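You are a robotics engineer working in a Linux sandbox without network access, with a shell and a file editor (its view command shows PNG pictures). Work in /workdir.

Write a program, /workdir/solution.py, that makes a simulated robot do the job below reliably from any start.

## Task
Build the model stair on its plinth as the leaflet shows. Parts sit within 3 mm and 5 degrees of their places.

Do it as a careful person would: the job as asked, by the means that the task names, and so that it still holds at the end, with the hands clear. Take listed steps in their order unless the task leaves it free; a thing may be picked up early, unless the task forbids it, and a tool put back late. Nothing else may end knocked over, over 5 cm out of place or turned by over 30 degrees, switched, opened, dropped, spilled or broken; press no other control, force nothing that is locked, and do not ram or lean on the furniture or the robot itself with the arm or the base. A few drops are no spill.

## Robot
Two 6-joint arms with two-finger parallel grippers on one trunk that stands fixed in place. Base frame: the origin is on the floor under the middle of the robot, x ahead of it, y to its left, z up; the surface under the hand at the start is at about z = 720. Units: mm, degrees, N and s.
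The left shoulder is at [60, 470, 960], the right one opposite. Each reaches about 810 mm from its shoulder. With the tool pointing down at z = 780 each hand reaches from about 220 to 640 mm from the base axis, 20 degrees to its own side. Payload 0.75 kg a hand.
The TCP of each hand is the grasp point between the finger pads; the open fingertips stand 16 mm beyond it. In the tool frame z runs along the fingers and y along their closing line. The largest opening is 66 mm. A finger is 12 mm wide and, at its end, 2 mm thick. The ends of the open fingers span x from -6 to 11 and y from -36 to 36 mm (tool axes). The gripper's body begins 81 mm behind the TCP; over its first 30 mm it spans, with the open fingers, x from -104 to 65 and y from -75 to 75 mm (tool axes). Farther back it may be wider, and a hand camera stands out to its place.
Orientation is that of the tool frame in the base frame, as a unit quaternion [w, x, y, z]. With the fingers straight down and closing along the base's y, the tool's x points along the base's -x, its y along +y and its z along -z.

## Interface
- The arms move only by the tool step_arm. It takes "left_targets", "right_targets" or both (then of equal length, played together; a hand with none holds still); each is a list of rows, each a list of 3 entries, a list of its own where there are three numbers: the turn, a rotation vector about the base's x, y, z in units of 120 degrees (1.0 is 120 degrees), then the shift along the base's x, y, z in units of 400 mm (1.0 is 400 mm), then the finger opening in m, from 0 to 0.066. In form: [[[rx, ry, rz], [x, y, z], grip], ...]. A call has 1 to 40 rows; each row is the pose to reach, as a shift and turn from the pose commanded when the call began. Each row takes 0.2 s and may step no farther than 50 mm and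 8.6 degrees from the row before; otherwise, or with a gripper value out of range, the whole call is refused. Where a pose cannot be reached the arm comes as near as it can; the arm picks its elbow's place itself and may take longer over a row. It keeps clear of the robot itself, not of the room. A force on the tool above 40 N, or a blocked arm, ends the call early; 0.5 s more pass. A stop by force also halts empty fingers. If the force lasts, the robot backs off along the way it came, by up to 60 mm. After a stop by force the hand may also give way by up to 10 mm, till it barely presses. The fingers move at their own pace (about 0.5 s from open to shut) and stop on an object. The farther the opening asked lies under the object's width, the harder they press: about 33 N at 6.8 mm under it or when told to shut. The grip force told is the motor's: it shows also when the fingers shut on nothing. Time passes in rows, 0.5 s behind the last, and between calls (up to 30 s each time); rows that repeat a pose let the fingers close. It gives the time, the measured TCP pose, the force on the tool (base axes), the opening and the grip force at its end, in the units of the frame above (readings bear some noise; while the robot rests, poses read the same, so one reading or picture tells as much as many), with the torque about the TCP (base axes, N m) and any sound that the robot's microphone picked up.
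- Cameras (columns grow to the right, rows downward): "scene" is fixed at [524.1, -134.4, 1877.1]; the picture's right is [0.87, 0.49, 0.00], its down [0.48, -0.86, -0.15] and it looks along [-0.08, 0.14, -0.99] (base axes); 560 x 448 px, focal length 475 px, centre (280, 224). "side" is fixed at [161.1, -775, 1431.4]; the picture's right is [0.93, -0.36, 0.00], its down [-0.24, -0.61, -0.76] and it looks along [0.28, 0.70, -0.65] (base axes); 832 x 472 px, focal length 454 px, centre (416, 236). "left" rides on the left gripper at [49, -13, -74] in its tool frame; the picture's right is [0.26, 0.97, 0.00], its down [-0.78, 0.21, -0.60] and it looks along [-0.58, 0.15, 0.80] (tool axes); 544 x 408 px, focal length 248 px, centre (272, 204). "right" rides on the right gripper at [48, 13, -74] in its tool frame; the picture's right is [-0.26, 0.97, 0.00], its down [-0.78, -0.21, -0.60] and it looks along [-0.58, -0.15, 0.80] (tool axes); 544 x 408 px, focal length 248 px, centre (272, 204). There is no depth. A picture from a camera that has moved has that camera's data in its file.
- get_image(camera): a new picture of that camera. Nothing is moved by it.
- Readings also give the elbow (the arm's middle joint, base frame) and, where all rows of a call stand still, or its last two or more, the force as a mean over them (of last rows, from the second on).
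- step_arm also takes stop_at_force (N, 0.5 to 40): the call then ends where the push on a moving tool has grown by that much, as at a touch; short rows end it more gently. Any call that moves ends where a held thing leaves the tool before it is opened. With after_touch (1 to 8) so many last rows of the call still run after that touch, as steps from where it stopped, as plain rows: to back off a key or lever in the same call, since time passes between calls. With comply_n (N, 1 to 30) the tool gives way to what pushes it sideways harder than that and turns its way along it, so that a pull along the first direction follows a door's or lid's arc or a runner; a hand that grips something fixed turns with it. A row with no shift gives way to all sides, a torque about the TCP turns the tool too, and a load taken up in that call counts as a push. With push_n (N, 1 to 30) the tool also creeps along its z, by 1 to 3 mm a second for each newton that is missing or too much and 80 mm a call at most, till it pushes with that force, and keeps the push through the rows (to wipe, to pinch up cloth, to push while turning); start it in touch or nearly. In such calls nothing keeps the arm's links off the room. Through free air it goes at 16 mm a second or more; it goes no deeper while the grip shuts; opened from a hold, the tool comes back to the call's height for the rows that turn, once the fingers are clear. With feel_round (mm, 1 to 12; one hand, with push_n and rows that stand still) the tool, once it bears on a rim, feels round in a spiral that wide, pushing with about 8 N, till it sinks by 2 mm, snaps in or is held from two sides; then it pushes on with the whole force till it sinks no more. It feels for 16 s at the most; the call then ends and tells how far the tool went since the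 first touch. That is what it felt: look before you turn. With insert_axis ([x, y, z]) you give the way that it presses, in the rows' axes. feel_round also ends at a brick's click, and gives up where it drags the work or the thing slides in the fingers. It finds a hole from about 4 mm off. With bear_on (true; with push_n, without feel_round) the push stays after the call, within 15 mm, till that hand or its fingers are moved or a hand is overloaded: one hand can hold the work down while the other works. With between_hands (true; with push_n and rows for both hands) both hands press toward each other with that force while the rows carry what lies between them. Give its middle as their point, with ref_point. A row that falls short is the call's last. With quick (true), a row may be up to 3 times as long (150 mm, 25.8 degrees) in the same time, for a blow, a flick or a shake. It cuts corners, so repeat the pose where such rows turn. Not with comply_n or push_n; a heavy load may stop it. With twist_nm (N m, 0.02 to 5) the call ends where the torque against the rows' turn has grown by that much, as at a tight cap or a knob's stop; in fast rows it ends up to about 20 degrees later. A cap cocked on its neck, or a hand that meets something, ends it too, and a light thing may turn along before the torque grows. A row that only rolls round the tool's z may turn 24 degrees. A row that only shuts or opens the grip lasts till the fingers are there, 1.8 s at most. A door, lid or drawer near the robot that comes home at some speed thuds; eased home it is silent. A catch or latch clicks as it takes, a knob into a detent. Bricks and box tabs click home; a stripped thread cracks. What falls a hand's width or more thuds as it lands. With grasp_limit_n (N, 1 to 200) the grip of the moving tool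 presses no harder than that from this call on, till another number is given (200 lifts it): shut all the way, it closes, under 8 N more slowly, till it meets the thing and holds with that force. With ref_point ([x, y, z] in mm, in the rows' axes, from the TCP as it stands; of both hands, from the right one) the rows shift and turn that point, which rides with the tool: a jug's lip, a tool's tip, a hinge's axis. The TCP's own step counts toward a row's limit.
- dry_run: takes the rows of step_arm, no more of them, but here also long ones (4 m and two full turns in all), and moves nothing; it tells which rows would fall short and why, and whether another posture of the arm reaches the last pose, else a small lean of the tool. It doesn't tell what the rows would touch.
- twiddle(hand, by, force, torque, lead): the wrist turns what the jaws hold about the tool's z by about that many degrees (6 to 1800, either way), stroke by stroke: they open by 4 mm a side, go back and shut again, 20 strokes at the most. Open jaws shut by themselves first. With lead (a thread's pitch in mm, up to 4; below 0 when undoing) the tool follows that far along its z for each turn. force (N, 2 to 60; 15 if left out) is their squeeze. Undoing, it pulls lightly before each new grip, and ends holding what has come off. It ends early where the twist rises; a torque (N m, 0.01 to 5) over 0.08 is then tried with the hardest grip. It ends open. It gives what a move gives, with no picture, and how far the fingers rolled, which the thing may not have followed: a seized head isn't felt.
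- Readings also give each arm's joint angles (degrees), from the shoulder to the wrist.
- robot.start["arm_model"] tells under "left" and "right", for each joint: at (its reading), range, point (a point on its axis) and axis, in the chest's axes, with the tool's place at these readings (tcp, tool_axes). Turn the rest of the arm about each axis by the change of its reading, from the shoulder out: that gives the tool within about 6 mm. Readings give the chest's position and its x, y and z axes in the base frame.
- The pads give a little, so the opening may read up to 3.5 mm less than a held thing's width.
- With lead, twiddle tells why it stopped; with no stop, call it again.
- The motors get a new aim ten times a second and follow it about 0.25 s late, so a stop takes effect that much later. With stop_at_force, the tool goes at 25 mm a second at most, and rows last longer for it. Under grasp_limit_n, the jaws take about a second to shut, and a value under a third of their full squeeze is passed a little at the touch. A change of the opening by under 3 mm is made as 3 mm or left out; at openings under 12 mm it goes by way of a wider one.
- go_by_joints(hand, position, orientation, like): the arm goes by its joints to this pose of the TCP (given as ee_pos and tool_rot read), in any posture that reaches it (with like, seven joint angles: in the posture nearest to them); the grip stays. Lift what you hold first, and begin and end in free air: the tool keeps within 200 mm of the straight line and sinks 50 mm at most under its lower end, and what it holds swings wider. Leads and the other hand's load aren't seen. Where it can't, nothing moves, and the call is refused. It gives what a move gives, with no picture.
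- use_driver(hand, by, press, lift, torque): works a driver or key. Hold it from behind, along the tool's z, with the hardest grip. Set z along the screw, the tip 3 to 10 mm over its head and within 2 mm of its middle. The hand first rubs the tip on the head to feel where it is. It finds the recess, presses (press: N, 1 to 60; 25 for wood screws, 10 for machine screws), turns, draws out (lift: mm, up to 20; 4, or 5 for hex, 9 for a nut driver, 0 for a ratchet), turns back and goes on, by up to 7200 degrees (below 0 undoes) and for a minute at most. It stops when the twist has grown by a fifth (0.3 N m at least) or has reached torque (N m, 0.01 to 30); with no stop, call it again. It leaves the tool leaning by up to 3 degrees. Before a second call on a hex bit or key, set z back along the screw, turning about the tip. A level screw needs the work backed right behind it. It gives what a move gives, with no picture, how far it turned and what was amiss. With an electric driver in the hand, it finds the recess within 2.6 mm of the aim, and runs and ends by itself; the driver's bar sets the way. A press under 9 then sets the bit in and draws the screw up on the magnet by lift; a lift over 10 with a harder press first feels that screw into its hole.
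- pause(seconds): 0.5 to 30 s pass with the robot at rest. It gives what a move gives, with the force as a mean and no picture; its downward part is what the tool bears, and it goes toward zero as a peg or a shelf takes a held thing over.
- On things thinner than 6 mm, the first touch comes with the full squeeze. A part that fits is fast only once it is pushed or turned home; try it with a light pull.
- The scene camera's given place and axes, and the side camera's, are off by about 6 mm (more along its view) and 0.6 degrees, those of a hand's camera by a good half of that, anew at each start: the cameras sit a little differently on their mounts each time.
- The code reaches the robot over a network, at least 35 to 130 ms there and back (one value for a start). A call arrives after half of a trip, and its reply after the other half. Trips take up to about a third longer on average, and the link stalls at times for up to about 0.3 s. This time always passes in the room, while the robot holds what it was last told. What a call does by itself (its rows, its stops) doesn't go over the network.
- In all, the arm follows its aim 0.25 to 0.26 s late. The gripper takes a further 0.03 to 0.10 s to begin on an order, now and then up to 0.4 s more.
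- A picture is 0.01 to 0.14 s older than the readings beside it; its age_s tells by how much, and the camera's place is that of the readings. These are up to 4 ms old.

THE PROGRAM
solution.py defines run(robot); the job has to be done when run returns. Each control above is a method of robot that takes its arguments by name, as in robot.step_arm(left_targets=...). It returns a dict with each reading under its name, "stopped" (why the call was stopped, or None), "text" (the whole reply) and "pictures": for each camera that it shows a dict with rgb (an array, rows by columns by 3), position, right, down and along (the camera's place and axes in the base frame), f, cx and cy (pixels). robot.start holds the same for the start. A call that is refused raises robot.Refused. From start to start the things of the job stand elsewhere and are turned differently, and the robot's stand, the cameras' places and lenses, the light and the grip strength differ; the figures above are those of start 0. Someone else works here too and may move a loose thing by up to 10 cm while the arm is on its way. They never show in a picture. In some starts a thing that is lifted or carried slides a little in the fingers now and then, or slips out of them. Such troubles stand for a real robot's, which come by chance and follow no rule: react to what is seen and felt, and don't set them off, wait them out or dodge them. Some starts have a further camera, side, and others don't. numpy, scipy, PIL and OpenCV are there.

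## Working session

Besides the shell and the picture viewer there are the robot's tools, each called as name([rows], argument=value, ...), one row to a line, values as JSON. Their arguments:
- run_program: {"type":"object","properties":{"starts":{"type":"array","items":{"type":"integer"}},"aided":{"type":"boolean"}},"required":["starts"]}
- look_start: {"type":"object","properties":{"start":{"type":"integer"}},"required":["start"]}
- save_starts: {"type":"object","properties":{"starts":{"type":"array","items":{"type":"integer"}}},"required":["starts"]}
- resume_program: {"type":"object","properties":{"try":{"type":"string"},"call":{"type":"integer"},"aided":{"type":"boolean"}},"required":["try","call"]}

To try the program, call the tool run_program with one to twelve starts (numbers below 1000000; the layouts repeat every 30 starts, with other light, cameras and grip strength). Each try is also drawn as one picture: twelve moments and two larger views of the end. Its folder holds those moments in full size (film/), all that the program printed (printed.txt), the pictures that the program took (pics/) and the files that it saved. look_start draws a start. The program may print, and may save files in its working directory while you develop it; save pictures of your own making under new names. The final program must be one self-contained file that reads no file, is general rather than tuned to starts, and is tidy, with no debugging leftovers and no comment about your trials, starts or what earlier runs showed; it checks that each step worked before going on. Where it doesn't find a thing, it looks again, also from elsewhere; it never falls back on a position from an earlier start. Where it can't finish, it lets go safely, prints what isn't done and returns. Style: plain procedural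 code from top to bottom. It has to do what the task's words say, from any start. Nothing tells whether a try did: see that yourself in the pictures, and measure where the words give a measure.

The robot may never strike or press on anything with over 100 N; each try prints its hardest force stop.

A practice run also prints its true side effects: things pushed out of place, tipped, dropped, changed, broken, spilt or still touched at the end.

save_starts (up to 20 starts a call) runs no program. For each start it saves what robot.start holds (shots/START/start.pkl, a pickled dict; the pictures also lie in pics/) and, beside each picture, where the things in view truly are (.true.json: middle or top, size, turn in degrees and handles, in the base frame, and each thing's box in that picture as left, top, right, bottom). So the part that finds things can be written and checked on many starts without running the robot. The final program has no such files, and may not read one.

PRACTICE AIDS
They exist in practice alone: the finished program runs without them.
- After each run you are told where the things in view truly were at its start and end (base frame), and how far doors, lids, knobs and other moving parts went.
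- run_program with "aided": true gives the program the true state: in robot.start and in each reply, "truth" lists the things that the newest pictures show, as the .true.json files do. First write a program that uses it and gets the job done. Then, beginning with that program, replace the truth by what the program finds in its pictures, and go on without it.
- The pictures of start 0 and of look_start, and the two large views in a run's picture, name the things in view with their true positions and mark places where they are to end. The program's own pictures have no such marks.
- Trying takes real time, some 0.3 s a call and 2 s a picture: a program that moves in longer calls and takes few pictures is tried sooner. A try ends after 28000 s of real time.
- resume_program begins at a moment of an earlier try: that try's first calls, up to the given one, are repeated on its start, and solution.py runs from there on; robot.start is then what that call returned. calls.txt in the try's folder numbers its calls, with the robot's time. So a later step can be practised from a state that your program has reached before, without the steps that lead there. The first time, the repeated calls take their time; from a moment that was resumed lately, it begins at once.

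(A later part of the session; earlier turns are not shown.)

```bash
cd /workdir; cat src/c_kit.py src/d_see.py
```

```text
# ---------------------------------------------------------------- the kit
# The bench frame has its origin on the bench top under the middle of the flight; the stair rises toward -y.

GOING, RISE = 44, 30
PITCH = np.degrees(np.arctan2(RISE, GOING))
STEPS = range(4)


def plinth_shape():
    grooves = [(x - 7.15, x + 7.15, -88.1, 88.3, 12, 99) for x in (-42, 42)] + [(-42, 42, 78.7, 85.3, 14, 99)]
    base = blocks([(-72, 72, -157, 138, 0, 21.8)], WALNUT, grooves + [(34.85, 49.15, 101.85, 116.15, 5, 99)])
    walls = blocks([(-49.3, 49.3, -144.2, -88.1, 21.8, 134.2)], WHITE, [(-34.6, 34.6, -91.1, 0, 0, 999)])
    top = blocks([(-57, 57, -148, -88.5, 134.2, 141.8)], OAK,
                 [(-35, 35, -91.1, 0, 0, 999), (34.85, 49.15, -112.15, -97.85, 0, 999)])
    return shape(base + walls + top)


def string_shape(side):
    fronts, tops = [88 - GOING * k for k in STEPS], [32 + RISE * k for k in STEPS]
    slot = (2.1, 9) if side < 0 else (-9, -2.1)
    board = blocks([(-7.1, 7.1, y - GOING, y, 0, z) for y, z in zip(fronts, tops)], WHITE,
                   [(*slot, y - 9.15, y - 3.05, z - RISE, 999) for y, z in zip(fronts, tops)])
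    dowels = [(0, y - 33.2, [(z, 2.4), (z + 4.8, 2.4), (z + 7.2, 1.4)], OAK) for y, z in zip(fronts, tops)]
    return shape(board, dowels, [(0, y - 19.7, z, 3.1) for y, z in zip(fronts, tops) if side > 0])


def tread_shape():
    board = blocks([(-57, 57, -24, 26.1, -4, 4), (-34.3, 34.3, -26.5, -24, -4, 4)], OAK)
    return shape(board, holes=[(x, y, z, r) for x, y, r in ((-42, -13.3, 2.7), (42, -13.3, 2.7), (42, 0.2, 3.9)) for z in (4, -4)])


def post_shape(height):
    return shape(blocks([(-9.9, 9.9, -9.9, 9.9, 0, height), (-6.9, 6.9, -6.9, 6.9, -16, 0)], OAK,
                        [(-4.4, 4.4, -20, 20, height - 33.5, 999)]))


def spindle_shape():
    profile = [(-20, 1.9), (-17, 2.9), (0, 2.9), (0, 5.9), (20.5, 5.9), (22, 5.3), (24.5, 5.7), (29.5, 4.8), (38, 6),
               (71, 4.2), (74.5, 5.4), (79, 4.5), (88, 4.3), (88, 3), (101, 3), (104, 1.8)]
    return shape([], [(0, 0, profile, WHITE)], step=2)


def rail_shape():
    """The handrail as it lies on the bench, its lower end toward +y."""
    level, slope = spin(EX, PITCH), np.tan(np.radians(PITCH))
    section = [(side * x, z) for side in (1, -1) for x, z in ((7.9, 0), (7.9, 12.5), (4, 17))]
    bar = hull([(x, end * 116.9 - z * slope, z) for x, z in section for end in (1, -1)], OAK)
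    lower = hull(carry(frame((0, 116.9, 0)) @ level, corners_of(-4, 4, -1, 9, 1.7, 13.2)), OAK)
    upper = hull(carry(frame((0, -116.9, 0)) @ level, corners_of(-4, 4, -8.5, 1, 6.7, 19.3)), OAK)
    return shape([bar, lower, upper], step=2)


def cap_shape():
    base = hull(corners_of(-14.4, 14.4, -14.4, 14.4, 0, 10.4) + corners_of(-10.5, 10.5, -10.5, 10.5, 14, 14), OAK)
    ball = [(24.1 + 9.5 * np.sin(a), 9.5 * np.cos(a)) for a in np.radians(np.linspace(-62, 85, 11))]
    return shape([base], [(0, 0, [(14, 4.5)] + ball, OAK)], step=1.5)


PLINTH = plinth_shape()
RACKS = [shape(blocks([box], BOARD)) for box in (
    (-18, 78, -413, -205, 0, 15.6), (-52, 52, 190, 342, 0, 11.8), (-197, -129, 95, 439, 0, 7.8),
    (-128, -92, -374, -214, 0, 23.7), (-183, -67, -451, -407, 0, 21.7))]
BENCH_TOP = shape(blocks([(-275, 410, -600, 600, -200, 0)], BENCH), step=200)
LEAFLET = shape([hull([(x, y, z) for y in (-210, 210) for x, z in ((0, 0), (150, 260), (200, 0))], PAPER)], step=8)
PAD = 3.4


def kind_of(form, stuff, pinches, turns, rests, ways, feet, step=10):
    """A kind of part with all the grasps on it.

    A pinch is (point, closing axis, width, how far the fingertips pass the point, cost); turns are those about z that
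    leave the part the same, rests the turns in which it can lie. A way is (cost, poses) and leads into the part's place;
    its last but one pose is just short of touching. Feet are the points that have to meet the stair."""
    grasps, facts, ring = [], [], spin(EY, np.arange(0, 360, step))[:, None] @ spin(EZ, np.array([0, 180]))
    throat = np.linspace((PAD, 0, -10), (PAD, 0, -80), 15)
    for point, closing, width, beyond, cost in pinches:
        across = frame(point, np.array([np.roll(closing, -1), closing, np.roll(closing, 1)]).T)
        T = across @ ring.reshape(-1, 4, 4) @ frame((-PAD, 0, beyond - 16))
        buried = (depth_in(form, carry(T, throat).reshape(-1, 3)) > 0).reshape(len(T), -1).sum(1)
        T, buried = T[buried < 8], buried[buried < 8]
        free = room(carry(T, np.vstack([finger_points(width + 4)] + list(PALM_SKINS.values()))), 0, [(form, np.eye(4))], 2)
        grasps += list(T[free > 0.5])
        facts += [(width, cost + 0.4 * count) for count in buried[free > 0.5]]
    turns, middle = spin(EZ, np.arange(turns) * 360 / turns), (form['low'] + form['high']) / 2
    rests = frame(R=turn(np.array(rests))) @ frame(-middle)
    rests = frame(np.outer(carry(rests, form['corners'])[..., 2].min(1), -EZ)) @ rests
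    widths, costs = np.tile(np.transpose(facts), len(turns))
    return dict(form=form, stuff=stuff, skin=skin_of(form, 7), grasps=(turns[:, None] @ grasps).reshape(-1, 4, 4),
                widths=widths, costs=costs, families=len(grasps), turns=turns, feet=np.array(feet, float),
                rests=rests, ways=ways, middle=middle)


def way_down(*offsets):
    """Poses at (y, z) from a part's place, and that place."""
    return [frame((0, y, z)) for y, z in offsets + ((0, 0),)]


def string_kind(side):
    spots = [(70, 20), (50, 20), (25, 50), (5, 50), (-15, 80), (-34, 80), (-56, 110), (-74, 110), (-20, 60), (-58, 90),
             (-74, 60), (-74, 14), (-25, 14), (25, 14)]
    pinches = [((0, y, z), EX, 14.2, 4, abs(y + 21) / 35) for y, z in spots] + [((0, -66, z), EY, 44, 3, 2) for z in (114, 117)]
    tipped = [frame((0, 88, 0)) @ pose @ spin(EX, -5.5) @ frame((0, -88, 0)) for pose in way_down((8, 40), (0, 14))]
    return kind_of(string_shape(side), WHITE, pinches, 1, [(0, 0, 0), (0, 90, 0), (0, -90, 0), (90, 0, 0)],
                   [(0, way_down((12, 40), (1, 14))), (4, tipped)], [(0, 88, 0), (0, -88, 0)])


def riser_kind():
    pinches = [((x, 0, z), EY, 5.6, 4, abs(x) / 30 + (z > 9) / 2) for x in (-28, -14, 0, 14, 28) for z in (8, 11, -8)]
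    pinches += [((x, 0, 0), EZ, 30, 1.2, 1) for x in (-30, 0, 30)]
    return kind_of(shape(blocks([(-39.5, 39.5, -2.8, 2.8, -15, 15)], WHITE), step=2), WHITE, pinches, 2,
                   [(0, 0, 0), (90, 0, 0)], [(0, way_down((4, 50), (0, 33)))], [(-39.5, 0, -15), (39.5, 0, -15)])


def tread_kind():
    pinches = [((side * x, 1, z), EY, 50.1, 3.5, 1 + z / 2) for x, z in ((55, 0), (56.2, 0), (57.4, 0), (55.5, 2), (57, 2))
               for side in (1, -1)]
    pinches += [((x, -0.2, 0), EY, 52.6, beyond, (beyond < 4) / 2) for x in (-22, 0, 22) for beyond in (2.5, 6)]
    pinches += [((x, y, 0), EZ, 8, 4, 1.5) for x, y in ((-48, 8), (48, 8), (0, 18), (0, -18))]
    straight = way_down((12, 36), (4, 14), (0, 10))
    ways = [(0, straight)] + [(drop / 2, straight[:-1] + [frame(drop * EZ)]) for drop in (4.6, 6)]
    return kind_of(tread_shape(), OAK, pinches, 1, [(0, 0, 0), (0, 180, 0)], ways,
                   [(-42, -13.3, -4), (42, -13.3, -4)])


def post_kind(height):
    pinches = [((0, 0, z), axis, 19.8, 5, abs(z - 60) / 60) for z in (14, 40, 65, height - 46) for axis in (EX, EY)]
    pinches += [((0, 0, height - 16), EX, 19.8, 5, 1)]
    return kind_of(post_shape(height), OAK, pinches, 2, [(0, 0, 0), (90, 0, 0), (0, 90, 0)],
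                   [(0, way_down((0, 42), (0, 19)))], [(0, 0, -16), (0, 0, 0)])


def spindle_kind():
    pinches = [((0, 0, z), EY, width, 4, abs(z - 35) / 80) for z, width in ((9, 12), (36, 12), (58, 10), (78, 9.5))]
    return kind_of(spindle_shape(), WHITE, pinches, 18, [(90, 0, 0)], [(0, way_down((0, 45), (0, 23)))],
                   [(0, 0, -20), (0, 0, 0)], 15)


def rail_kind():
    pinches = [((0, y, z), axis, width, 4, abs(y) / 50) for y in np.arange(-8, 9) * 13.4 - 2
               for z, axis, width in ((7, EX, 15.8), (8.5, EZ, 17))]
    ways = [(0, [spin(EX, PITCH) @ pose @ spin(EX, -PITCH) for pose in way_down((0, 70), (0, 46))])]
    return kind_of(rail_shape(), OAK, pinches, 1, [(0, 0, 0), (0, 90, 0), (0, -90, 0), (0, 180, 0)], ways,
                   [(0, 120, 0), (0, -120, 0)])


def cap_kind():
    pinches = [((x, 0, 5.2), EY, 28.8, 3, abs(x) / 20) for x in (-8, 0, 8)]
    pinches += [((0, 0, 24.1), EY, 19, 4, 2)]
    return kind_of(cap_shape(), OAK, pinches, 4, [(0, 0, 0), (105, 0, 0)], [(0, way_down((0, 34), (0, 10)))],
                   [(10, 10, 0), (-10, -10, 0)])


def parts_list():
    """The parts in the leaflet's order: each with its place, and with its place in a rack unless it lies loose."""
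    riser, tread, spindle, cap = riser_kind(), tread_kind(), spindle_kind(), cap_kind()
    rows = [('plain string', string_kind(-1), (-42, 0, 12), (0, -309, 6)),
            ('bored string', string_kind(1), (42, 0, 12), (60, -309, 6))]
    rows += [(f'riser {k + 1}', riser, (0, 81.9 - GOING * k, 29 + RISE * k), (0, 209 + 38 * k, 19)) for k in STEPS]
    rows += [(f'tread {k + 1}', tread, (0, 68.1 - GOING * k, 48 + RISE * k), None) for k in STEPS]
    rows += [('short post', post_kind(139.5), (42, 109, 22), (-158, -429, 22)),
             ('tall post', post_kind(157), (42, -105, 142), (-92, -429, 22))]
    rows += [(f'spindle {k + 1}', spindle, (42, 68.3 - GOING * k, 52 + RISE * k), (-110, -234 - 40 * k, 24)) for k in STEPS]
    rows += [('handrail', rail_kind(), (42, 2, 193.2), None), ('lower cap', cap, (42, 109, 155), None),
             ('upper cap', cap, (42, -105, 292.5), None)]
    return [dict(name=name, kind=kind, place=frame(place) @ spin(EX, -PITCH * (name == 'handrail')), holder=None,
                 T=None if rack is None else frame(rack), racked=rack is not None, done=False, rests=kind['rests'][:1],
                 last=np.array(rack or (-160, 0, 0)))
            for name, kind, place, rack in rows]
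# ---------------------------------------------------------------- matching shapes to pictures

# Brightness and redness (red less blue) of each stuff's upturned face.
TONES = np.array([(125, 3), (215, 0), (125, 90), (72, 42), (130, 50), (35, 12), (35, 0), (200, 0)], float)
REDNESS_WEIGHT = 1.3


def view_of(picture, camera):
    """A picture made ready for matching; camera is its believed frame."""
    rgb = picture['rgb'].astype(np.float32)
    tones = np.dstack([rgb.mean(2), REDNESS_WEIGHT * (rgb[..., 0] - rgb[..., 2])])
    return dict(rgb=picture['rgb'], tones=cv2.GaussianBlur(tones, (0, 0), 0.6), T=camera, f=picture['f'],
                centre=np.array([picture['cx'], picture['cy']]) - 0.5, extent=np.array(rgb.shape[1::-1]))


def project(view, points):
    q = (points - view['T'][:3, 3]) @ view['T'][:3, :3]
    depth = np.maximum(q[..., 2], 1e-3)
    return q[..., :2] / depth[..., None] * view['f'] + view['centre'], depth


def rays_of(view, pixels):
    flat = (np.asarray(pixels, float) - view['centre']) / view['f']
    return np.concatenate([flat, np.ones(flat.shape[:-1] + (1,))], -1) @ view['T'][:3, :3].T


def outline(form, T, eye):
    """Points and tangents on a body's edges and, as seen from eye, on the outlines of its round pieces."""
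    x, y, z, r, slope, stuff = form['rounds'].T
    o = carry(inverse(T), eye)
    cosine = (r + slope * (o[2] - z)) / (np.hypot(o[0] - x, o[1] - y) + 1e-9)
    points, tangents = [form['points']], [form['tangents']]
    inner, side = [np.where(form['rim'], HOLE, -1)], [np.cross(EZ, form['tangents'])]
    for sign in (1, -1):
        angle = np.arctan2(o[1] - y, o[0] - x) + sign * np.arccos(np.clip(cosine, -1, 1))
        c, s, seen = np.cos(angle), np.sin(angle), np.abs(cosine) < 0.97
        points.append(np.c_[x + r * c, y + r * s, z][seen])
        tangents.append(unit(np.c_[slope * c, slope * s, np.ones(len(c))])[seen])
        inner.append(stuff[seen].astype(int))
        side.append(unit(np.c_[-c, -s, slope])[seen])
    R = T[:3, :3].T
    return carry(T, np.vstack(points)), np.vstack(tangents) @ R, np.concatenate(inner), np.vstack(side) @ R


def sight(view, wanted, others, screens=(), spacing=4.0, limit=1000):
    """The edges of the wanted bodies that the view should show, each with the change of tone expected across it.

    Others may hide them; screens are bodies known only roughly, near which nothing is taken."""
    eye, bodies = view['T'][:3, 3], list(wanted) + list(others)
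    points, tangents, inner, side = map(np.concatenate, zip(*(outline(form, T, eye) for form, T in wanted)))
    pixels, depth = project(view, points)
    along = project(view, points + 0.5 * tangents)[0] - pixels
    inside = (pixels > 5).all(1) & (pixels < view['extent'] - 6).all(1)
    keep = np.flatnonzero((depth > 25) & inside & (size(along) * depth > 0.125 * view['f']))
    keep = keep[thinned(np.c_[pixels[keep], spacing * np.abs(unit(along[keep])), depth[keep]], spacing)]
    keep = keep[cast(bodies, eye, points[keep] - eye)[0] > 1 - 0.35 / depth[keep]]
    keep = keep[np.linspace(0, len(keep) - 1, min(len(keep), 2 * limit)).astype(int)]
    for offset in ((0, 0), (5, 0), (-5, 0), (0, 5), (0, -5)) if screens else ():
        keep = keep[cast(screens, eye, rays_of(view, pixels[keep] + offset))[0] > depth[keep] + 12]
    points, tangents, inner, side, pixels, depth = (a[keep] for a in (points, tangents, inner, side, pixels, depth))
    across = unit(along[keep])[:, ::-1] * [-1, 1]
    inward = np.sign(((project(view, points + 0.3 * side)[0] - pixels) * across).sum(1))
    sides = []
    for sign in (-1, 1):
        reach, stuff, normal = cast(bodies + list(screens), eye, rays_of(view, pixels + sign * 0.7 * across))
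        own = (inner >= 0) & (inward == sign)
        stuff[own], normal[own], reach[own] = inner[own], EX, depth[own]
        sides.append((stuff, normal, TONES[stuff] * (0.68 + 0.32 * np.maximum(normal[:, 2:], -0.5)), reach))
    (stuff_a, normal_a, tone_a, reach_a), (stuff_b, normal_b, tone_b, reach_b) = sides
    change = (tone_b - tone_a) * [1, REDNESS_WEIGHT]
    sure = (stuff_a != stuff_b) & (size(change) > 0.15 * (tone_a[:, 0] + tone_b[:, 0]))
    change = np.where(sure[:, None], change, (tone_a + tone_b) * [1, REDNESS_WEIGHT])
    keep = (stuff_a != stuff_b) | ((normal_a * normal_b).sum(1) < 0.9) | (np.abs(reach_b - reach_a) > 0.03 * depth)
    keep = np.flatnonzero(keep)
    keep = keep[thinned(np.c_[pixels[keep], spacing * np.abs(across[keep]), spacing * sure[keep]], spacing)]
    keep = keep[np.linspace(0, len(keep) - 1, min(len(keep), limit)).astype(int)]
    return dict(view=view, points=points[keep], tangents=tangents[keep], across=across[keep], sure=sure[keep],
                change=unit(change[keep]), weight=np.where(sure[keep], 1, 0.25), rim=inner[keep] == HOLE)


def some(edges, keep):
    return {key: value if key == 'view' else value[keep] for key, value in edges.items()}


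def strength_of(edges, steps):
    """How well changes of tone (edge by place by tone) agree with those expected: 0 to 1, and the contrast.

    Where both sides are of one stuff, only the brightness may change, either way."""
    bright, red = edges['change'].T[..., None]
    along, astray = steps[..., 0] * bright + steps[..., 1] * red, np.abs(steps[..., 1] * bright - steps[..., 0] * red)
    agree = np.maximum(np.where(edges['sure'][:, None], along, np.abs(along) - 1.5 * astray), 0)
    return agree ** 2 / (agree ** 2 + 0.12 ** 2), agree


def cross_sections(edges, M, reach):
    """The picture sampled across each edge once moved by M: pixels, directions, offsets, match and contrast."""
    view, points = edges['view'], carry(M, edges['points'])
    pixels = project(view, points)[0]
    along = unit(project(view, points + 0.5 * edges['tangents'] @ M[:3, :3].T)[0] - pixels)
    across = along[:, ::-1] * [-1, 1]
    offsets = np.arange(-reach - 1, reach + 1.01, 0.5)
    tones = 0
    for slide in (-1.3, 0, 1.3):
        at = (pixels[:, None] + offsets[:, None] * across[:, None] + slide * along[:, None]).astype(np.float32)
        tones = tones + cv2.remap(view['tones'], at, None, cv2.INTER_LINEAR, borderMode=cv2.BORDER_REPLICATE) / 3
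    level = cv2.blur(tones[..., 0], (13, 1), borderType=cv2.BORDER_REPLICATE)[:, 2:-2, None]
    return (pixels, across, offsets[2:-2], *strength_of(edges, (tones[:, 4:] - tones[:, :-4]) / (level + 25)))


def peaks_of(offsets, match, contrast):
    """The local maxima of each cross-section: their exact offsets and their match (0 elsewhere)."""
    before, here, after = contrast[:, :-2], contrast[:, 1:-1], contrast[:, 2:]
    peak = (here > before) & (here >= after)
    shift = np.where(peak, 0.25 * (before - after) / np.minimum(before - 2 * here + after, -1e-9), 0)
    return offsets[1:-1] + shift, np.where(peak, match[:, 1:-1], 0)


def slopes_of(view, points, across, pivot):
    """How far points move along across (pixels) for each mm of shift and each degree of turn about pivot."""
    R = view['T'][:3, :3]
    q = (points - view['T'][:3, 3]) @ R
    q[:, 2] = np.maximum(q[:, 2], 5)
    pull = np.c_[across, -(across * q[:, :2]).sum(1) / q[:, 2]] * (view['f'] / q[:, 2:]) @ R.T
    return np.c_[pull, np.radians(np.cross(points - pivot, pull))]


def settle(sets, pivot, spread, start=np.zeros(6), widths=(2.0, 1.3, 0.8), mean=np.zeros(6)):
    """The rigid motion of the edges in sets that fits their pictures best.

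    spread is the covariance of that motion's shift and turn about pivot, beforehand, about mean.
    Gives the shift and turn, their covariance, and how well the edges match: 0 to 1."""
    x, belief, trust = start, np.linalg.inv(spread), np.concatenate([edges['weight'] for edges in sets])
    for width in widths:
        M, lines = motion(x, pivot), []
        for edges in sets:
            _, across, offsets, match, contrast = cross_sections(edges, M, np.ceil(2.5 * width + 1))
            slopes = slopes_of(edges['view'], carry(M, edges['points']), across, pivot + x[:3])
            lines.append((slopes, *peaks_of(offsets, match, contrast)))
        slopes, places, match = map(np.concatenate, zip(*lines))
        step = np.zeros(6)
        for _ in range(4):
            near = match * np.exp(-0.5 * ((places - (slopes @ step)[:, None]) / width) ** 2)
            weight = near.sum(1)
            aim = (near * places).sum(1) / (weight + 1e-9)
            weight = weight / (weight + 0.3) * trust ** min(0.7 * width, 2) / (2 * width) ** 2
            total = belief + slopes.T @ (slopes * weight[:, None])
            step = np.linalg.solve(total, slopes.T @ (weight * aim) - belief @ (x - mean))
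        x = np.r_[x[:3] + step[:3], turn_of(turn(step[3:]) @ turn(x[3:]))]
    return x, np.linalg.inv(total), near.max(1) @ trust / np.where(trust < 1, trust / 2, trust).sum()


def scan(edges, pivot, trials, blur):
    """A rough match, summed over the edges, for each of their trial shifts and turns."""
    view, total, scores = edges['view'], edges['weight'].sum(), []
    edges = some(edges, np.sort(np.argsort(np.arange(len(edges['weight'])) * 0.618 % 1 / edges['weight'])[:250]))
    soft = cv2.GaussianBlur(view['tones'], (0, 0), blur)
    field = np.dstack([cv2.Sobel(soft, -1, 1, 0), cv2.Sobel(soft, -1, 0, 1)]) * (0.2 * blur) / (soft[..., :1] + 25)
    for chunk in np.array_split(trials, len(trials) // 400 + 1):
        M = motion(chunk, pivot)
        pixels = project(view, carry(M, edges['points']))[0]
        along = unit(project(view, carry(M, edges['points'] + 0.5 * edges['tangents']))[0] - pixels)
        at = sampled(field, pixels)
        steps = at[..., 2:] * along[..., :1] - at[..., :2] * along[..., 1:]
        scores.append(np.average(strength_of(edges, steps.transpose(1, 0, 2))[0], 0, edges['weight']))
    return total * np.concatenate(scores)


def seek(sets, pivot, spread, trials=None):
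    """settle, where the edges may lie too far from their places for that alone: from the best of many trial motions."""
    root = np.linalg.cholesky(spread).T
    few = [(edges['view'], edges['points'][::len(edges['points']) // 12 + 1]) for edges in sets]
    span = np.sqrt(((spots_of(few, pivot, 0.1 * root) - spots_of(few, pivot, np.zeros(6))) ** 2).sum((0, 2)).mean()) * 10
    if span < 1.5:
        return settle(sets, pivot, spread)
    if trials is None:
        trials = CHANCE.normal(size=(int(min(3000, 30 * span ** 2)), 6)) @ root * 1.25
    for blur, count, width in ((min(5, 1 + span / 5), 24, 0.3), (min(3, 1 + span / 10), 10, 0.12), (1.5, 4, 0)):
        scores, places, best = sum(scan(edges, pivot, trials, blur) for edges in sets), spots_of(few, pivot, trials), []
        for _ in range(count):
            best.append(scores.argmax())
            scores[size(places - places[best[-1]]).mean(1) < 1.5 * blur] -= 1e4
        near = CHANCE.normal(size=(int(np.clip(5 * span, 12, 70)), 1, 6)) @ root * width * min(1, 25 / span)
        starts, trials = trials[best], np.vstack([trials[best], (trials[best] + near).reshape(-1, 6)])
    results = [settle(sets, pivot, spread, start, (4.0, 3.0, 2.0, 1.3, 0.8)) for start in [np.zeros(6), *starts]]
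    total = sum(edges['weight'].sum() for edges in sets)
    return max(results + [settle(sets, pivot, spread)], key=lambda r: total * r[2] - r[0] @ np.linalg.solve(spread, r[0]))


def spots_of(few, pivot, x):
    return np.concatenate([project(view, carry(motion(x, pivot), points))[0] for view, points in few], -2)


def sampled(field, pixels):
    return cv2.remap(field, np.clip(pixels, -9, 9999).astype(np.float32), None, cv2.INTER_LINEAR)


def grid(*spans):
    """Trial motions: every combination of six (half range, step) spans; 0 for one that stays fixed."""
    axes = [np.arange(-(s[0] // s[1]), s[0] // s[1] + 1) * s[1] if s else [0.0] for s in spans]
    return np.stack(np.meshgrid(*axes, indexing='ij'), -1).reshape(-1, 6)
```

```bash
cd /workdir; cat src/e_plan.py
```

```text
# ---------------------------------------------------------------- planning

PARK = np.array([0, -45, 130, 0, 80, 0.0])
STAND = shape(blocks([(-400, 187, -650, 650, 700, 835)] + [(-20, 140, y - 80, y + 80, 835, 900) for y in (-470, 470)],
                     BLACK), step=200)
BACK_OFF = (12, 28, 50)


def pose_of(world, part):
    return part['T'] if part['holder'] is None else tool(world['arms'][part['holder']]) @ part['T']


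def other_arm(world, arm):
    return world['arms']['left' if arm['name'] == 'right' else 'right']


def things(world, but=None):
    """The bodies in the room other than the arms, what they hold, and the part but."""
    loose = [part for part in world['parts'] if part is not but and part['holder'] is None and part['T'] is not None]
    return world['fixed'] + world['furniture'] + [(part['kind']['form'], part['T']) for part in loose]


def laden_bodies(world, arm):
    return arm_bodies(arm) + ([(arm['held']['kind']['form'], pose_of(world, arm['held']))] if arm['held'] else [])


def room_at(arm, q, opening, bodies, load=None, enough=30.0):
    """How far the arm keeps from bodies at each of the joint angles q; load is points in the tool frame."""
    T, (upper, fore) = tool_at(arm, q), limbs_at(arm, q)
    groups = [(carry(T, finger_points(opening)), 0), (carry(T, PALM_SKINS[arm['name']]), 5), (carry(fore, FORE_SKIN), 10),
              (carry(upper, UPPER_SKIN[UPPER_SKIN[:, 2] > 120]), 10)] + ([] if load is None else [(carry(T, load), 0)])
    least = np.full(len(q), float(enough))
    for points, radius in groups:
        live = least > -5
        if live.any():
            least[live] = np.minimum(least[live], room(points[live], radius, bodies, enough))
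    return least


def load_of(arm):
    return carry(arm['held']['T'], arm['held']['kind']['skin']) if arm['held'] else None


def inland(points):
    """How far points lie within the bench's edges."""
    return np.minimum(points - BENCH_TOP['low'], BENCH_TOP['high'] - points)[..., :2].min(-1)


def route(world, arm, goal, berth):
    """Joint angles that lead to goal and keep a load over the bench, or None; berth (up to 1) is how widely they avoid things."""
    bodies, load = things(world) + laden_bodies(world, other_arm(world, arm)), load_of(arm)
    ends = np.array([arm['q'], goal])
    spots, tight = tool_at(arm, ends), room_at(arm, ends, arm['width'], bodies, load)
    nodes = [ends] + [joints_for(arm, frame(up * EZ) @ spots @ frame(-back * EZ))
                      for up, back in ((35, 0), (0, 45), (80, 0), (50, 50), (150, 0), (150, 30), (0, 120), (230, 60))]
    mixed = ends[0] + CHANCE.uniform(-0.1, 1.1, (150, 6)) * (ends[1] - ends[0])
    nodes = np.vstack(nodes + [mixed + CHANCE.normal((0, -22, 0, 0, 0, 0), (12, 16, 20, 20, 18, 20), (150, 6)), PARK])
    nodes = nodes[(leeway(nodes) > 0) | (np.arange(len(nodes)) < 2)]

    def clear(q):
        T = tool_at(arm, q)
        far = size(T[:, None, :3, 3] - spots[:, :3, 3])
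        over_bench = True if load is None else inland(carry(T, load.mean(0))) > min(inland(carry(spots, load.mean(0))).min() - 10, 80)
        return over_bench & (room_at(arm, q, arm['width'], bodies, load) > np.minimum((tight - 1.5 + 0.22 * berth * far).min(1), 8 + 14 * berth))

    lengths, checked = size((nodes[:, None] - nodes) * LEVERS) + 60, set()
    for attempt in range(120):
        before, way = dijkstra(lengths, indices=0, return_predecessors=True)[1], [1]
        while way[0] > 0:
            way.insert(0, before[way[0]])
        if way[0] < 0:
            return None
        for a, b in zip(way, way[1:]):
            if (a, b) not in checked:
                line = np.linspace(nodes[a], nodes[b], int(lengths[a, b] / 16) + 2)[1:]
                if not (clear(line[::-4]).all() and clear(line).all()):
                    lengths[a, b] = lengths[b, a] = np.inf
                    break
                checked.add((a, b))
        else:
            return nodes[way[1:]]
        if attempt == 0:
            lengths[2 + np.flatnonzero(~clear(nodes[2:]))] = np.inf


def opening_for(width, slack):
    return np.clip(width + slack, 14, WIDEST)


def stance_costs(world, arm, part, grasps, widths, poses, slack, leniency=0):
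    """For each grasp, the cost of holding the part through poses and of coming and going with open fingers at the last.

    With leniency the fingers may come that much nearer to things than they should."""
    bodies, held = things(world, part), poses[-1] @ grasps
    frames = [held] + [held @ frame(-back * EZ) for back in BACK_OFF[::-1]] + [pose @ grasps for pose in poses[:-1]]
    q = joints_for(arm, np.array(frames))
    free = leeway(q).min(0)
    live = np.flatnonzero((free > -leniency) & (np.abs(q - q[0]).max((0, 2)) < 45))
    least = np.full(len(grasps), 8.0)
    for k in range(len(q)):
        if len(live):
            opening = opening_for(widths[live], slack) if k <= len(BACK_OFF) else widths[live] + 2
            least[live] = np.minimum(least[live], room_at(arm, q[k, live], opening, bodies, enough=8.0))
            live = live[least[live] > 0.8 - leniency]
    upward = (held @ arm['mount'])[:, 2, 2]
    costs = np.full(len(grasps), np.inf)
    tight = 4 / np.maximum(least, 1) + 3 * np.maximum(1 - least, 0) - 0.5
    costs[live] = (tight + np.maximum(10 - free, 0) / 6 + 2 * np.maximum(upward + 0.55, 0))[live]
    return costs


def way_out(world, part):
    """Poses through which a part is lifted from where it stands, the highest first."""
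    rises = np.array([70, 50, 35, 25])
    free = room(carry(frame(np.outer(rises, EZ)) @ part['T'], part['kind']['skin']), 0, things(world, part), 14)
    top = rises[np.flatnonzero(free >= free.max() - 1)[-1]]
    return [frame(rise * EZ) @ part['T'] for rise in (top, 12, 0)]


def by_family(kind, costs):
    """For each grasp the least cost among those that the part's symmetry makes the same, and which of them has it."""
    table = costs.reshape(-1, kind['families'])
    best = table.argmin(0) * kind['families'] + np.arange(kind['families'])
    return np.tile(table.min(0), len(table)), np.tile(best, len(table))


def place_costs(world, arm, part, grasps, widths, leniency=0):
    """For each grasp the cost of setting the part into its place, and the way that is best for it."""
    table = [extra + stance_costs(world, arm, part, grasps, widths, [part['place'] @ pose for pose in poses], 7, leniency)
             for extra, poses in part['kind']['ways']]
    return np.min(table, 0), np.argmin(table, 0)


def pick_costs(world, arm, part, leniency):
    """For each grasp the cost of picking the part up with it."""
    kind = part['kind']
    return kind['costs'] + stance_costs(world, arm, part, kind['grasps'], kind['widths'], way_out(world, part),
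                                        10 - 1.7 * leniency, leniency)


def easiest_pick(world, part, leniency):
    """The hold with which a part is most easily picked up, and its cost."""
    arms, kind = list(world['arms'].values()), part['kind']
    costs = np.array([pick_costs(world, arm, part, leniency) for arm in arms])
    side, best = np.unravel_index(costs.argmin(), costs.shape)
    return (arms[side], kind['grasps'][best], kind['widths'][best], part['T']), costs.min()


def rough_apart(grasps, widths):
    """A guess at how far the two hands keep from each other, for each left grasp and each right one."""
    radii, balls = np.array([3, 7, 15] * 2 + [24, 24, 24, 28, 15, 30]), []
    for T, width in zip(grasps, widths):
        finger = np.array([(3, 3, 13), (2, 7, -4), (0, 16, -38)]) + np.multiply.outer(width, EY / 2)[:, None]
        palm = np.tile([(0, -52, -97), (0, 0, -97), (0, 52, -97), (-85, 0, -115), (55, 0, -81), (0, 0, -160)], (len(T), 1, 1))
        balls.append(carry(T, np.concatenate([finger, finger * (1, -1, 1), palm], 1)).astype(np.float32))
    return np.min([cdist(balls[0][:, i], balls[1][:, j]) - radii[i] - radii[j] for i in range(12) for j in range(12)], 0)


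def hands_apart(first, second):
    """How far two hands keep from each other when one of them comes or goes; each is (arm, grasp, width)."""
    least = 14
    for (arm, grasp, width), (other, take, span) in ((first, second), (second, first)):
        T = take @ frame(np.outer((0, 10, 20, 35, 50), -EZ))
        hand = hand_bodies(arm['name'], grasp, width)
        for points, radius in ((finger_points(span), 0), (finger_points(opening_for(span, 12)), 0), (PALM_SKINS[other['name']], 8)):
            least = min(least, room(carry(T, points), radius, hand, 14).min())
    return least


def meeting(world, giver, taker, part, grasp, take):
    """A pose of the part, low over the bench, at which one hand can pass it to the other; or None."""
    count = 6000
    spots = CHANCE.uniform((-190, -130, 60), (20, 130, 330), (count, 3)) + world['base'][1, 3] * EY
    poses = frame(spots, Rotation.from_quat(CHANCE.normal(size=(count, 4))).as_matrix()) @ frame(-part['kind']['middle'])
    q = np.array([joints_for(arm, poses @ T @ frame(-back * EZ)) for arm, T in ((giver, grasp), (taker, take))
                  for back in (0, BACK_OFF[-1])])
    free = leeway(q).min(0) - 2 * np.maximum(np.abs(q[::2] - q[1::2]).max((0, 2)) - 25, 0)
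    costs = np.maximum(20 - free, 0) / 6 + spots[:, 2] / 60 + size((q[0] - giver['q']) * LEVERS) / 600
    costs += 2 * np.maximum((poses @ take @ taker['mount'])[:, 2, 2] + 0.4, 0)
    best = [k for k in np.argsort(costs) if free[k] > 3][:60]
    if not best:
        return None
    bodies, skin = things(world, part), carry(inverse(grasp), part['kind']['skin'])
    least = np.min([room_at(arm, q[k, best], WIDEST, bodies, skin if k == 0 else None)
                    for k, arm in enumerate((giver, giver, taker, taker))], 0)
    for k in np.array(best)[least > 25]:
        limbs = arm_bodies(dict(giver, q=q[0, k]))[3:]
        if room_at(taker, q[2:, k], WIDEST, limbs).min() > 15 and room_at(
                giver, q[:2, k], WIDEST, arm_bodies(dict(taker, q=q[2, k]))[3:]).min() > 15:
            return poses[k]


def plan(world, part, leniency=0, whim=0):
    """The cheapest chain of holds that takes a part to its place, and its cost.

    A hold is (arm, grasp, width, the part's pose as it is taken); a part that is in a hand already begins with that.
    Whim is added to the costs at random, so that a new try goes about it differently."""
    kind, holds, firsts, lasts = part['kind'], [], [], []
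    grasps, widths, count = kind['grasps'], kind['widths'], len(kind['grasps'])
    for arm in world['arms'].values():
        last = by_family(kind, place_costs(world, arm, part, grasps, widths, leniency)[0])[0] + kind['costs']
        first = np.full(count, np.inf)
        if not part['holder']:
            costs = pick_costs(world, arm, part, leniency) + CHANCE.uniform(0, whim, count)
            best = by_family(kind, costs)[1]
            first[best] = costs[best]
        chosen = [np.argsort(first + last)[:5], CHANCE.permutation(count)[:120]]
        chosen += [np.argsort(costs + CHANCE.uniform(0, 4, count))[:min(200, (costs < np.inf).sum())] for costs in (first, last)]
        chosen = np.unique(np.concatenate(chosen))
        holds.append([(arm, grasps[k], widths[k], kind['costs'][k]) for k in chosen])
        firsts, lasts = firsts + list(first[chosen]), lasts + list(last[chosen])
        if arm['held'] is part:
            own = kind['turns'] @ inverse(part['T'])
            holds[-1].append((arm, own[0], part['width'], 0))
            firsts.append(0)
            lasts.append(place_costs(world, arm, part, own, np.full(len(own), part['width']), leniency + 2)[0].min())
    apart = rough_apart(*([np.array([hold[k] for hold in side]) for side in holds] for k in (1, 2)))
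    lefts, holds = len(holds[0]), holds[0] + holds[1]
    lengths, meetings = np.full((len(holds) + 2,) * 2, np.inf), {}
    lengths[:lefts, lefts:-2] = np.where(apart > 3, 5 + 20 / np.clip(apart, 3, 25), np.inf)
    lengths[:-2, :-2] = np.minimum(lengths, lengths.T)[:-2, :-2] + CHANCE.uniform(0, whim, len(holds)) + [hold[3] for hold in holds]
    lengths[-2, :-2], lengths[:-2, -1] = np.add(firsts, 0.01), np.add(lasts, 0.01)
    for _ in range(120):
        costs, before = dijkstra(lengths, indices=len(holds), return_predecessors=True)
        if costs[-1] == np.inf:
            break
        chain = [before[-1]]
        while before[chain[0]] < len(holds):
            chain.insert(0, before[chain[0]])
        for a, b in zip(chain, chain[1:]):
            if (a, b) not in meetings:
                fits = hands_apart(holds[a][:3], holds[b][:3]) > 3
                meetings[a, b] = meeting(world, holds[a][0], holds[b][0], part, holds[a][1], holds[b][1]) if fits else None
            if meetings[a, b] is None:
                lengths[a] += 0.1
                lengths[:, b] += 0.1
                lengths[a, b] = np.inf
                break
        else:
            poses = [part['T']] + [meetings[pair] for pair in zip(chain, chain[1:])]
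            return [holds[k][:3] + (pose,) for k, pose in zip(chain, poses)], costs[-1]
    return None, np.inf


def resting_place(world, part):
    """A free and handy spot on the bench where the held part can be laid down, if need be just as it is held; or None."""
    arm, kind, count = world['arms'][part['holder']], part['kind'], 4000
    spots, grasp = CHANCE.uniform((-215, -400, 0), (-90, 400, 0), (count, 3)), inverse(part['T'])
    hanging = spin(EY, 180) @ part['T']
    lowest = min(carry(hanging, kind['skin'])[:, 2].min(), -19)
    stances = [rest @ again for rest in kind['rests'] for again in kind['turns']] + [frame(-lowest * EZ) @ hanging]
    picks = CHANCE.integers(len(stances), size=count)
    poses = frame(spots) @ spin(EZ, CHANCE.uniform(0, 360, count)) @ np.array(stances)[picks]
    keep = np.flatnonzero(leeway(joints_for(arm, poses @ grasp)) > 0)[:800]
    if len(keep):
        poses, picks = poses[keep], picks[keep]
        skins = carry(poses, kind['skin'][::3])
        free = np.minimum(room(skins, 0, [body for body in things(world) if body[0] is not BENCH_TOP], 60), inland(skins).min(1))
        costs = stance_costs(world, arm, part, np.tile(grasp, (len(poses), 1, 1)), np.full(len(poses), part['width']),
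                             [frame(40 * EZ) @ poses, poses], 8, 2)
        costs += 150 / np.maximum(free, 0.01) + np.abs(poses[:, 1, 3] - world['base'][1, 3]) / 150
        costs += 2 * (poses[:, 2, 2] < 0.9) + 15 * (picks == len(stances) - 1)
        if costs.min() < 60:
            return poses[costs.argmin()]


def viewpoints(world, arm, points, reach, part=None, crosswise=None, more=()):
    """Joint angles from which the arm's camera has a good view of points, the best first.

    The part does not count as hiding them; the view should run across the line from crosswise; more are further bodies."""
    count, middle = 5000, points.mean(0)
    azimuth, slant, roll, far = CHANCE.uniform((0, 12, 0, reach[0]), (360, 72, 360, reach[1]), (count, 4)).T
    cameras = frame(middle) @ spin(EZ, azimuth) @ spin(EY, 180 - slant) @ spin(EZ, roll) @ frame(np.outer(far, -EZ)) @ spin(EX, -20)
    q, eyes = joints_for(arm, cameras @ inverse(arm['mount'])), cameras[:, :3, 3]
    costs = np.maximum(12 - leeway(q), 0) / 8 + size((q - arm['q']) * LEVERS) / 1500 + far / 100 + np.abs(slant - 45) / 60
    if crosswise is not None:
        costs += 3 * (unit(eyes - middle) @ unit(crosswise - middle)) ** 2
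    best = np.flatnonzero(leeway(q) > 2)
    best = best[np.argsort(costs[best] + CHANCE.uniform(0, 1.5, len(best)))[:160]]
    other = other_arm(world, arm)
    around = things(world, part) + arm_bodies(other) + list(more)
    if len(best):
        best = best[room_at(arm, q[best], WIDEST, things(world) + laden_bodies(world, other) + list(more)) > 24][:60]
    for k in best:
        seen = (points - eyes[k]) @ cameras[k, :3, :3]
        hidden = cast(around + hand_bodies(arm['name'], cameras[k] @ inverse(arm['mount']), WIDEST)[:2], eyes[k], points - eyes[k])
        shown = (np.abs(seen[:, :2]) < seen[:, 2:] * (1, 0.75)).all(1) & (hidden[0] > 1 - 2 / seen[:, 2])
        costs[k] += 6 * (1 - shown.mean())
    return list(q[best[np.argsort(costs[best])]])
```

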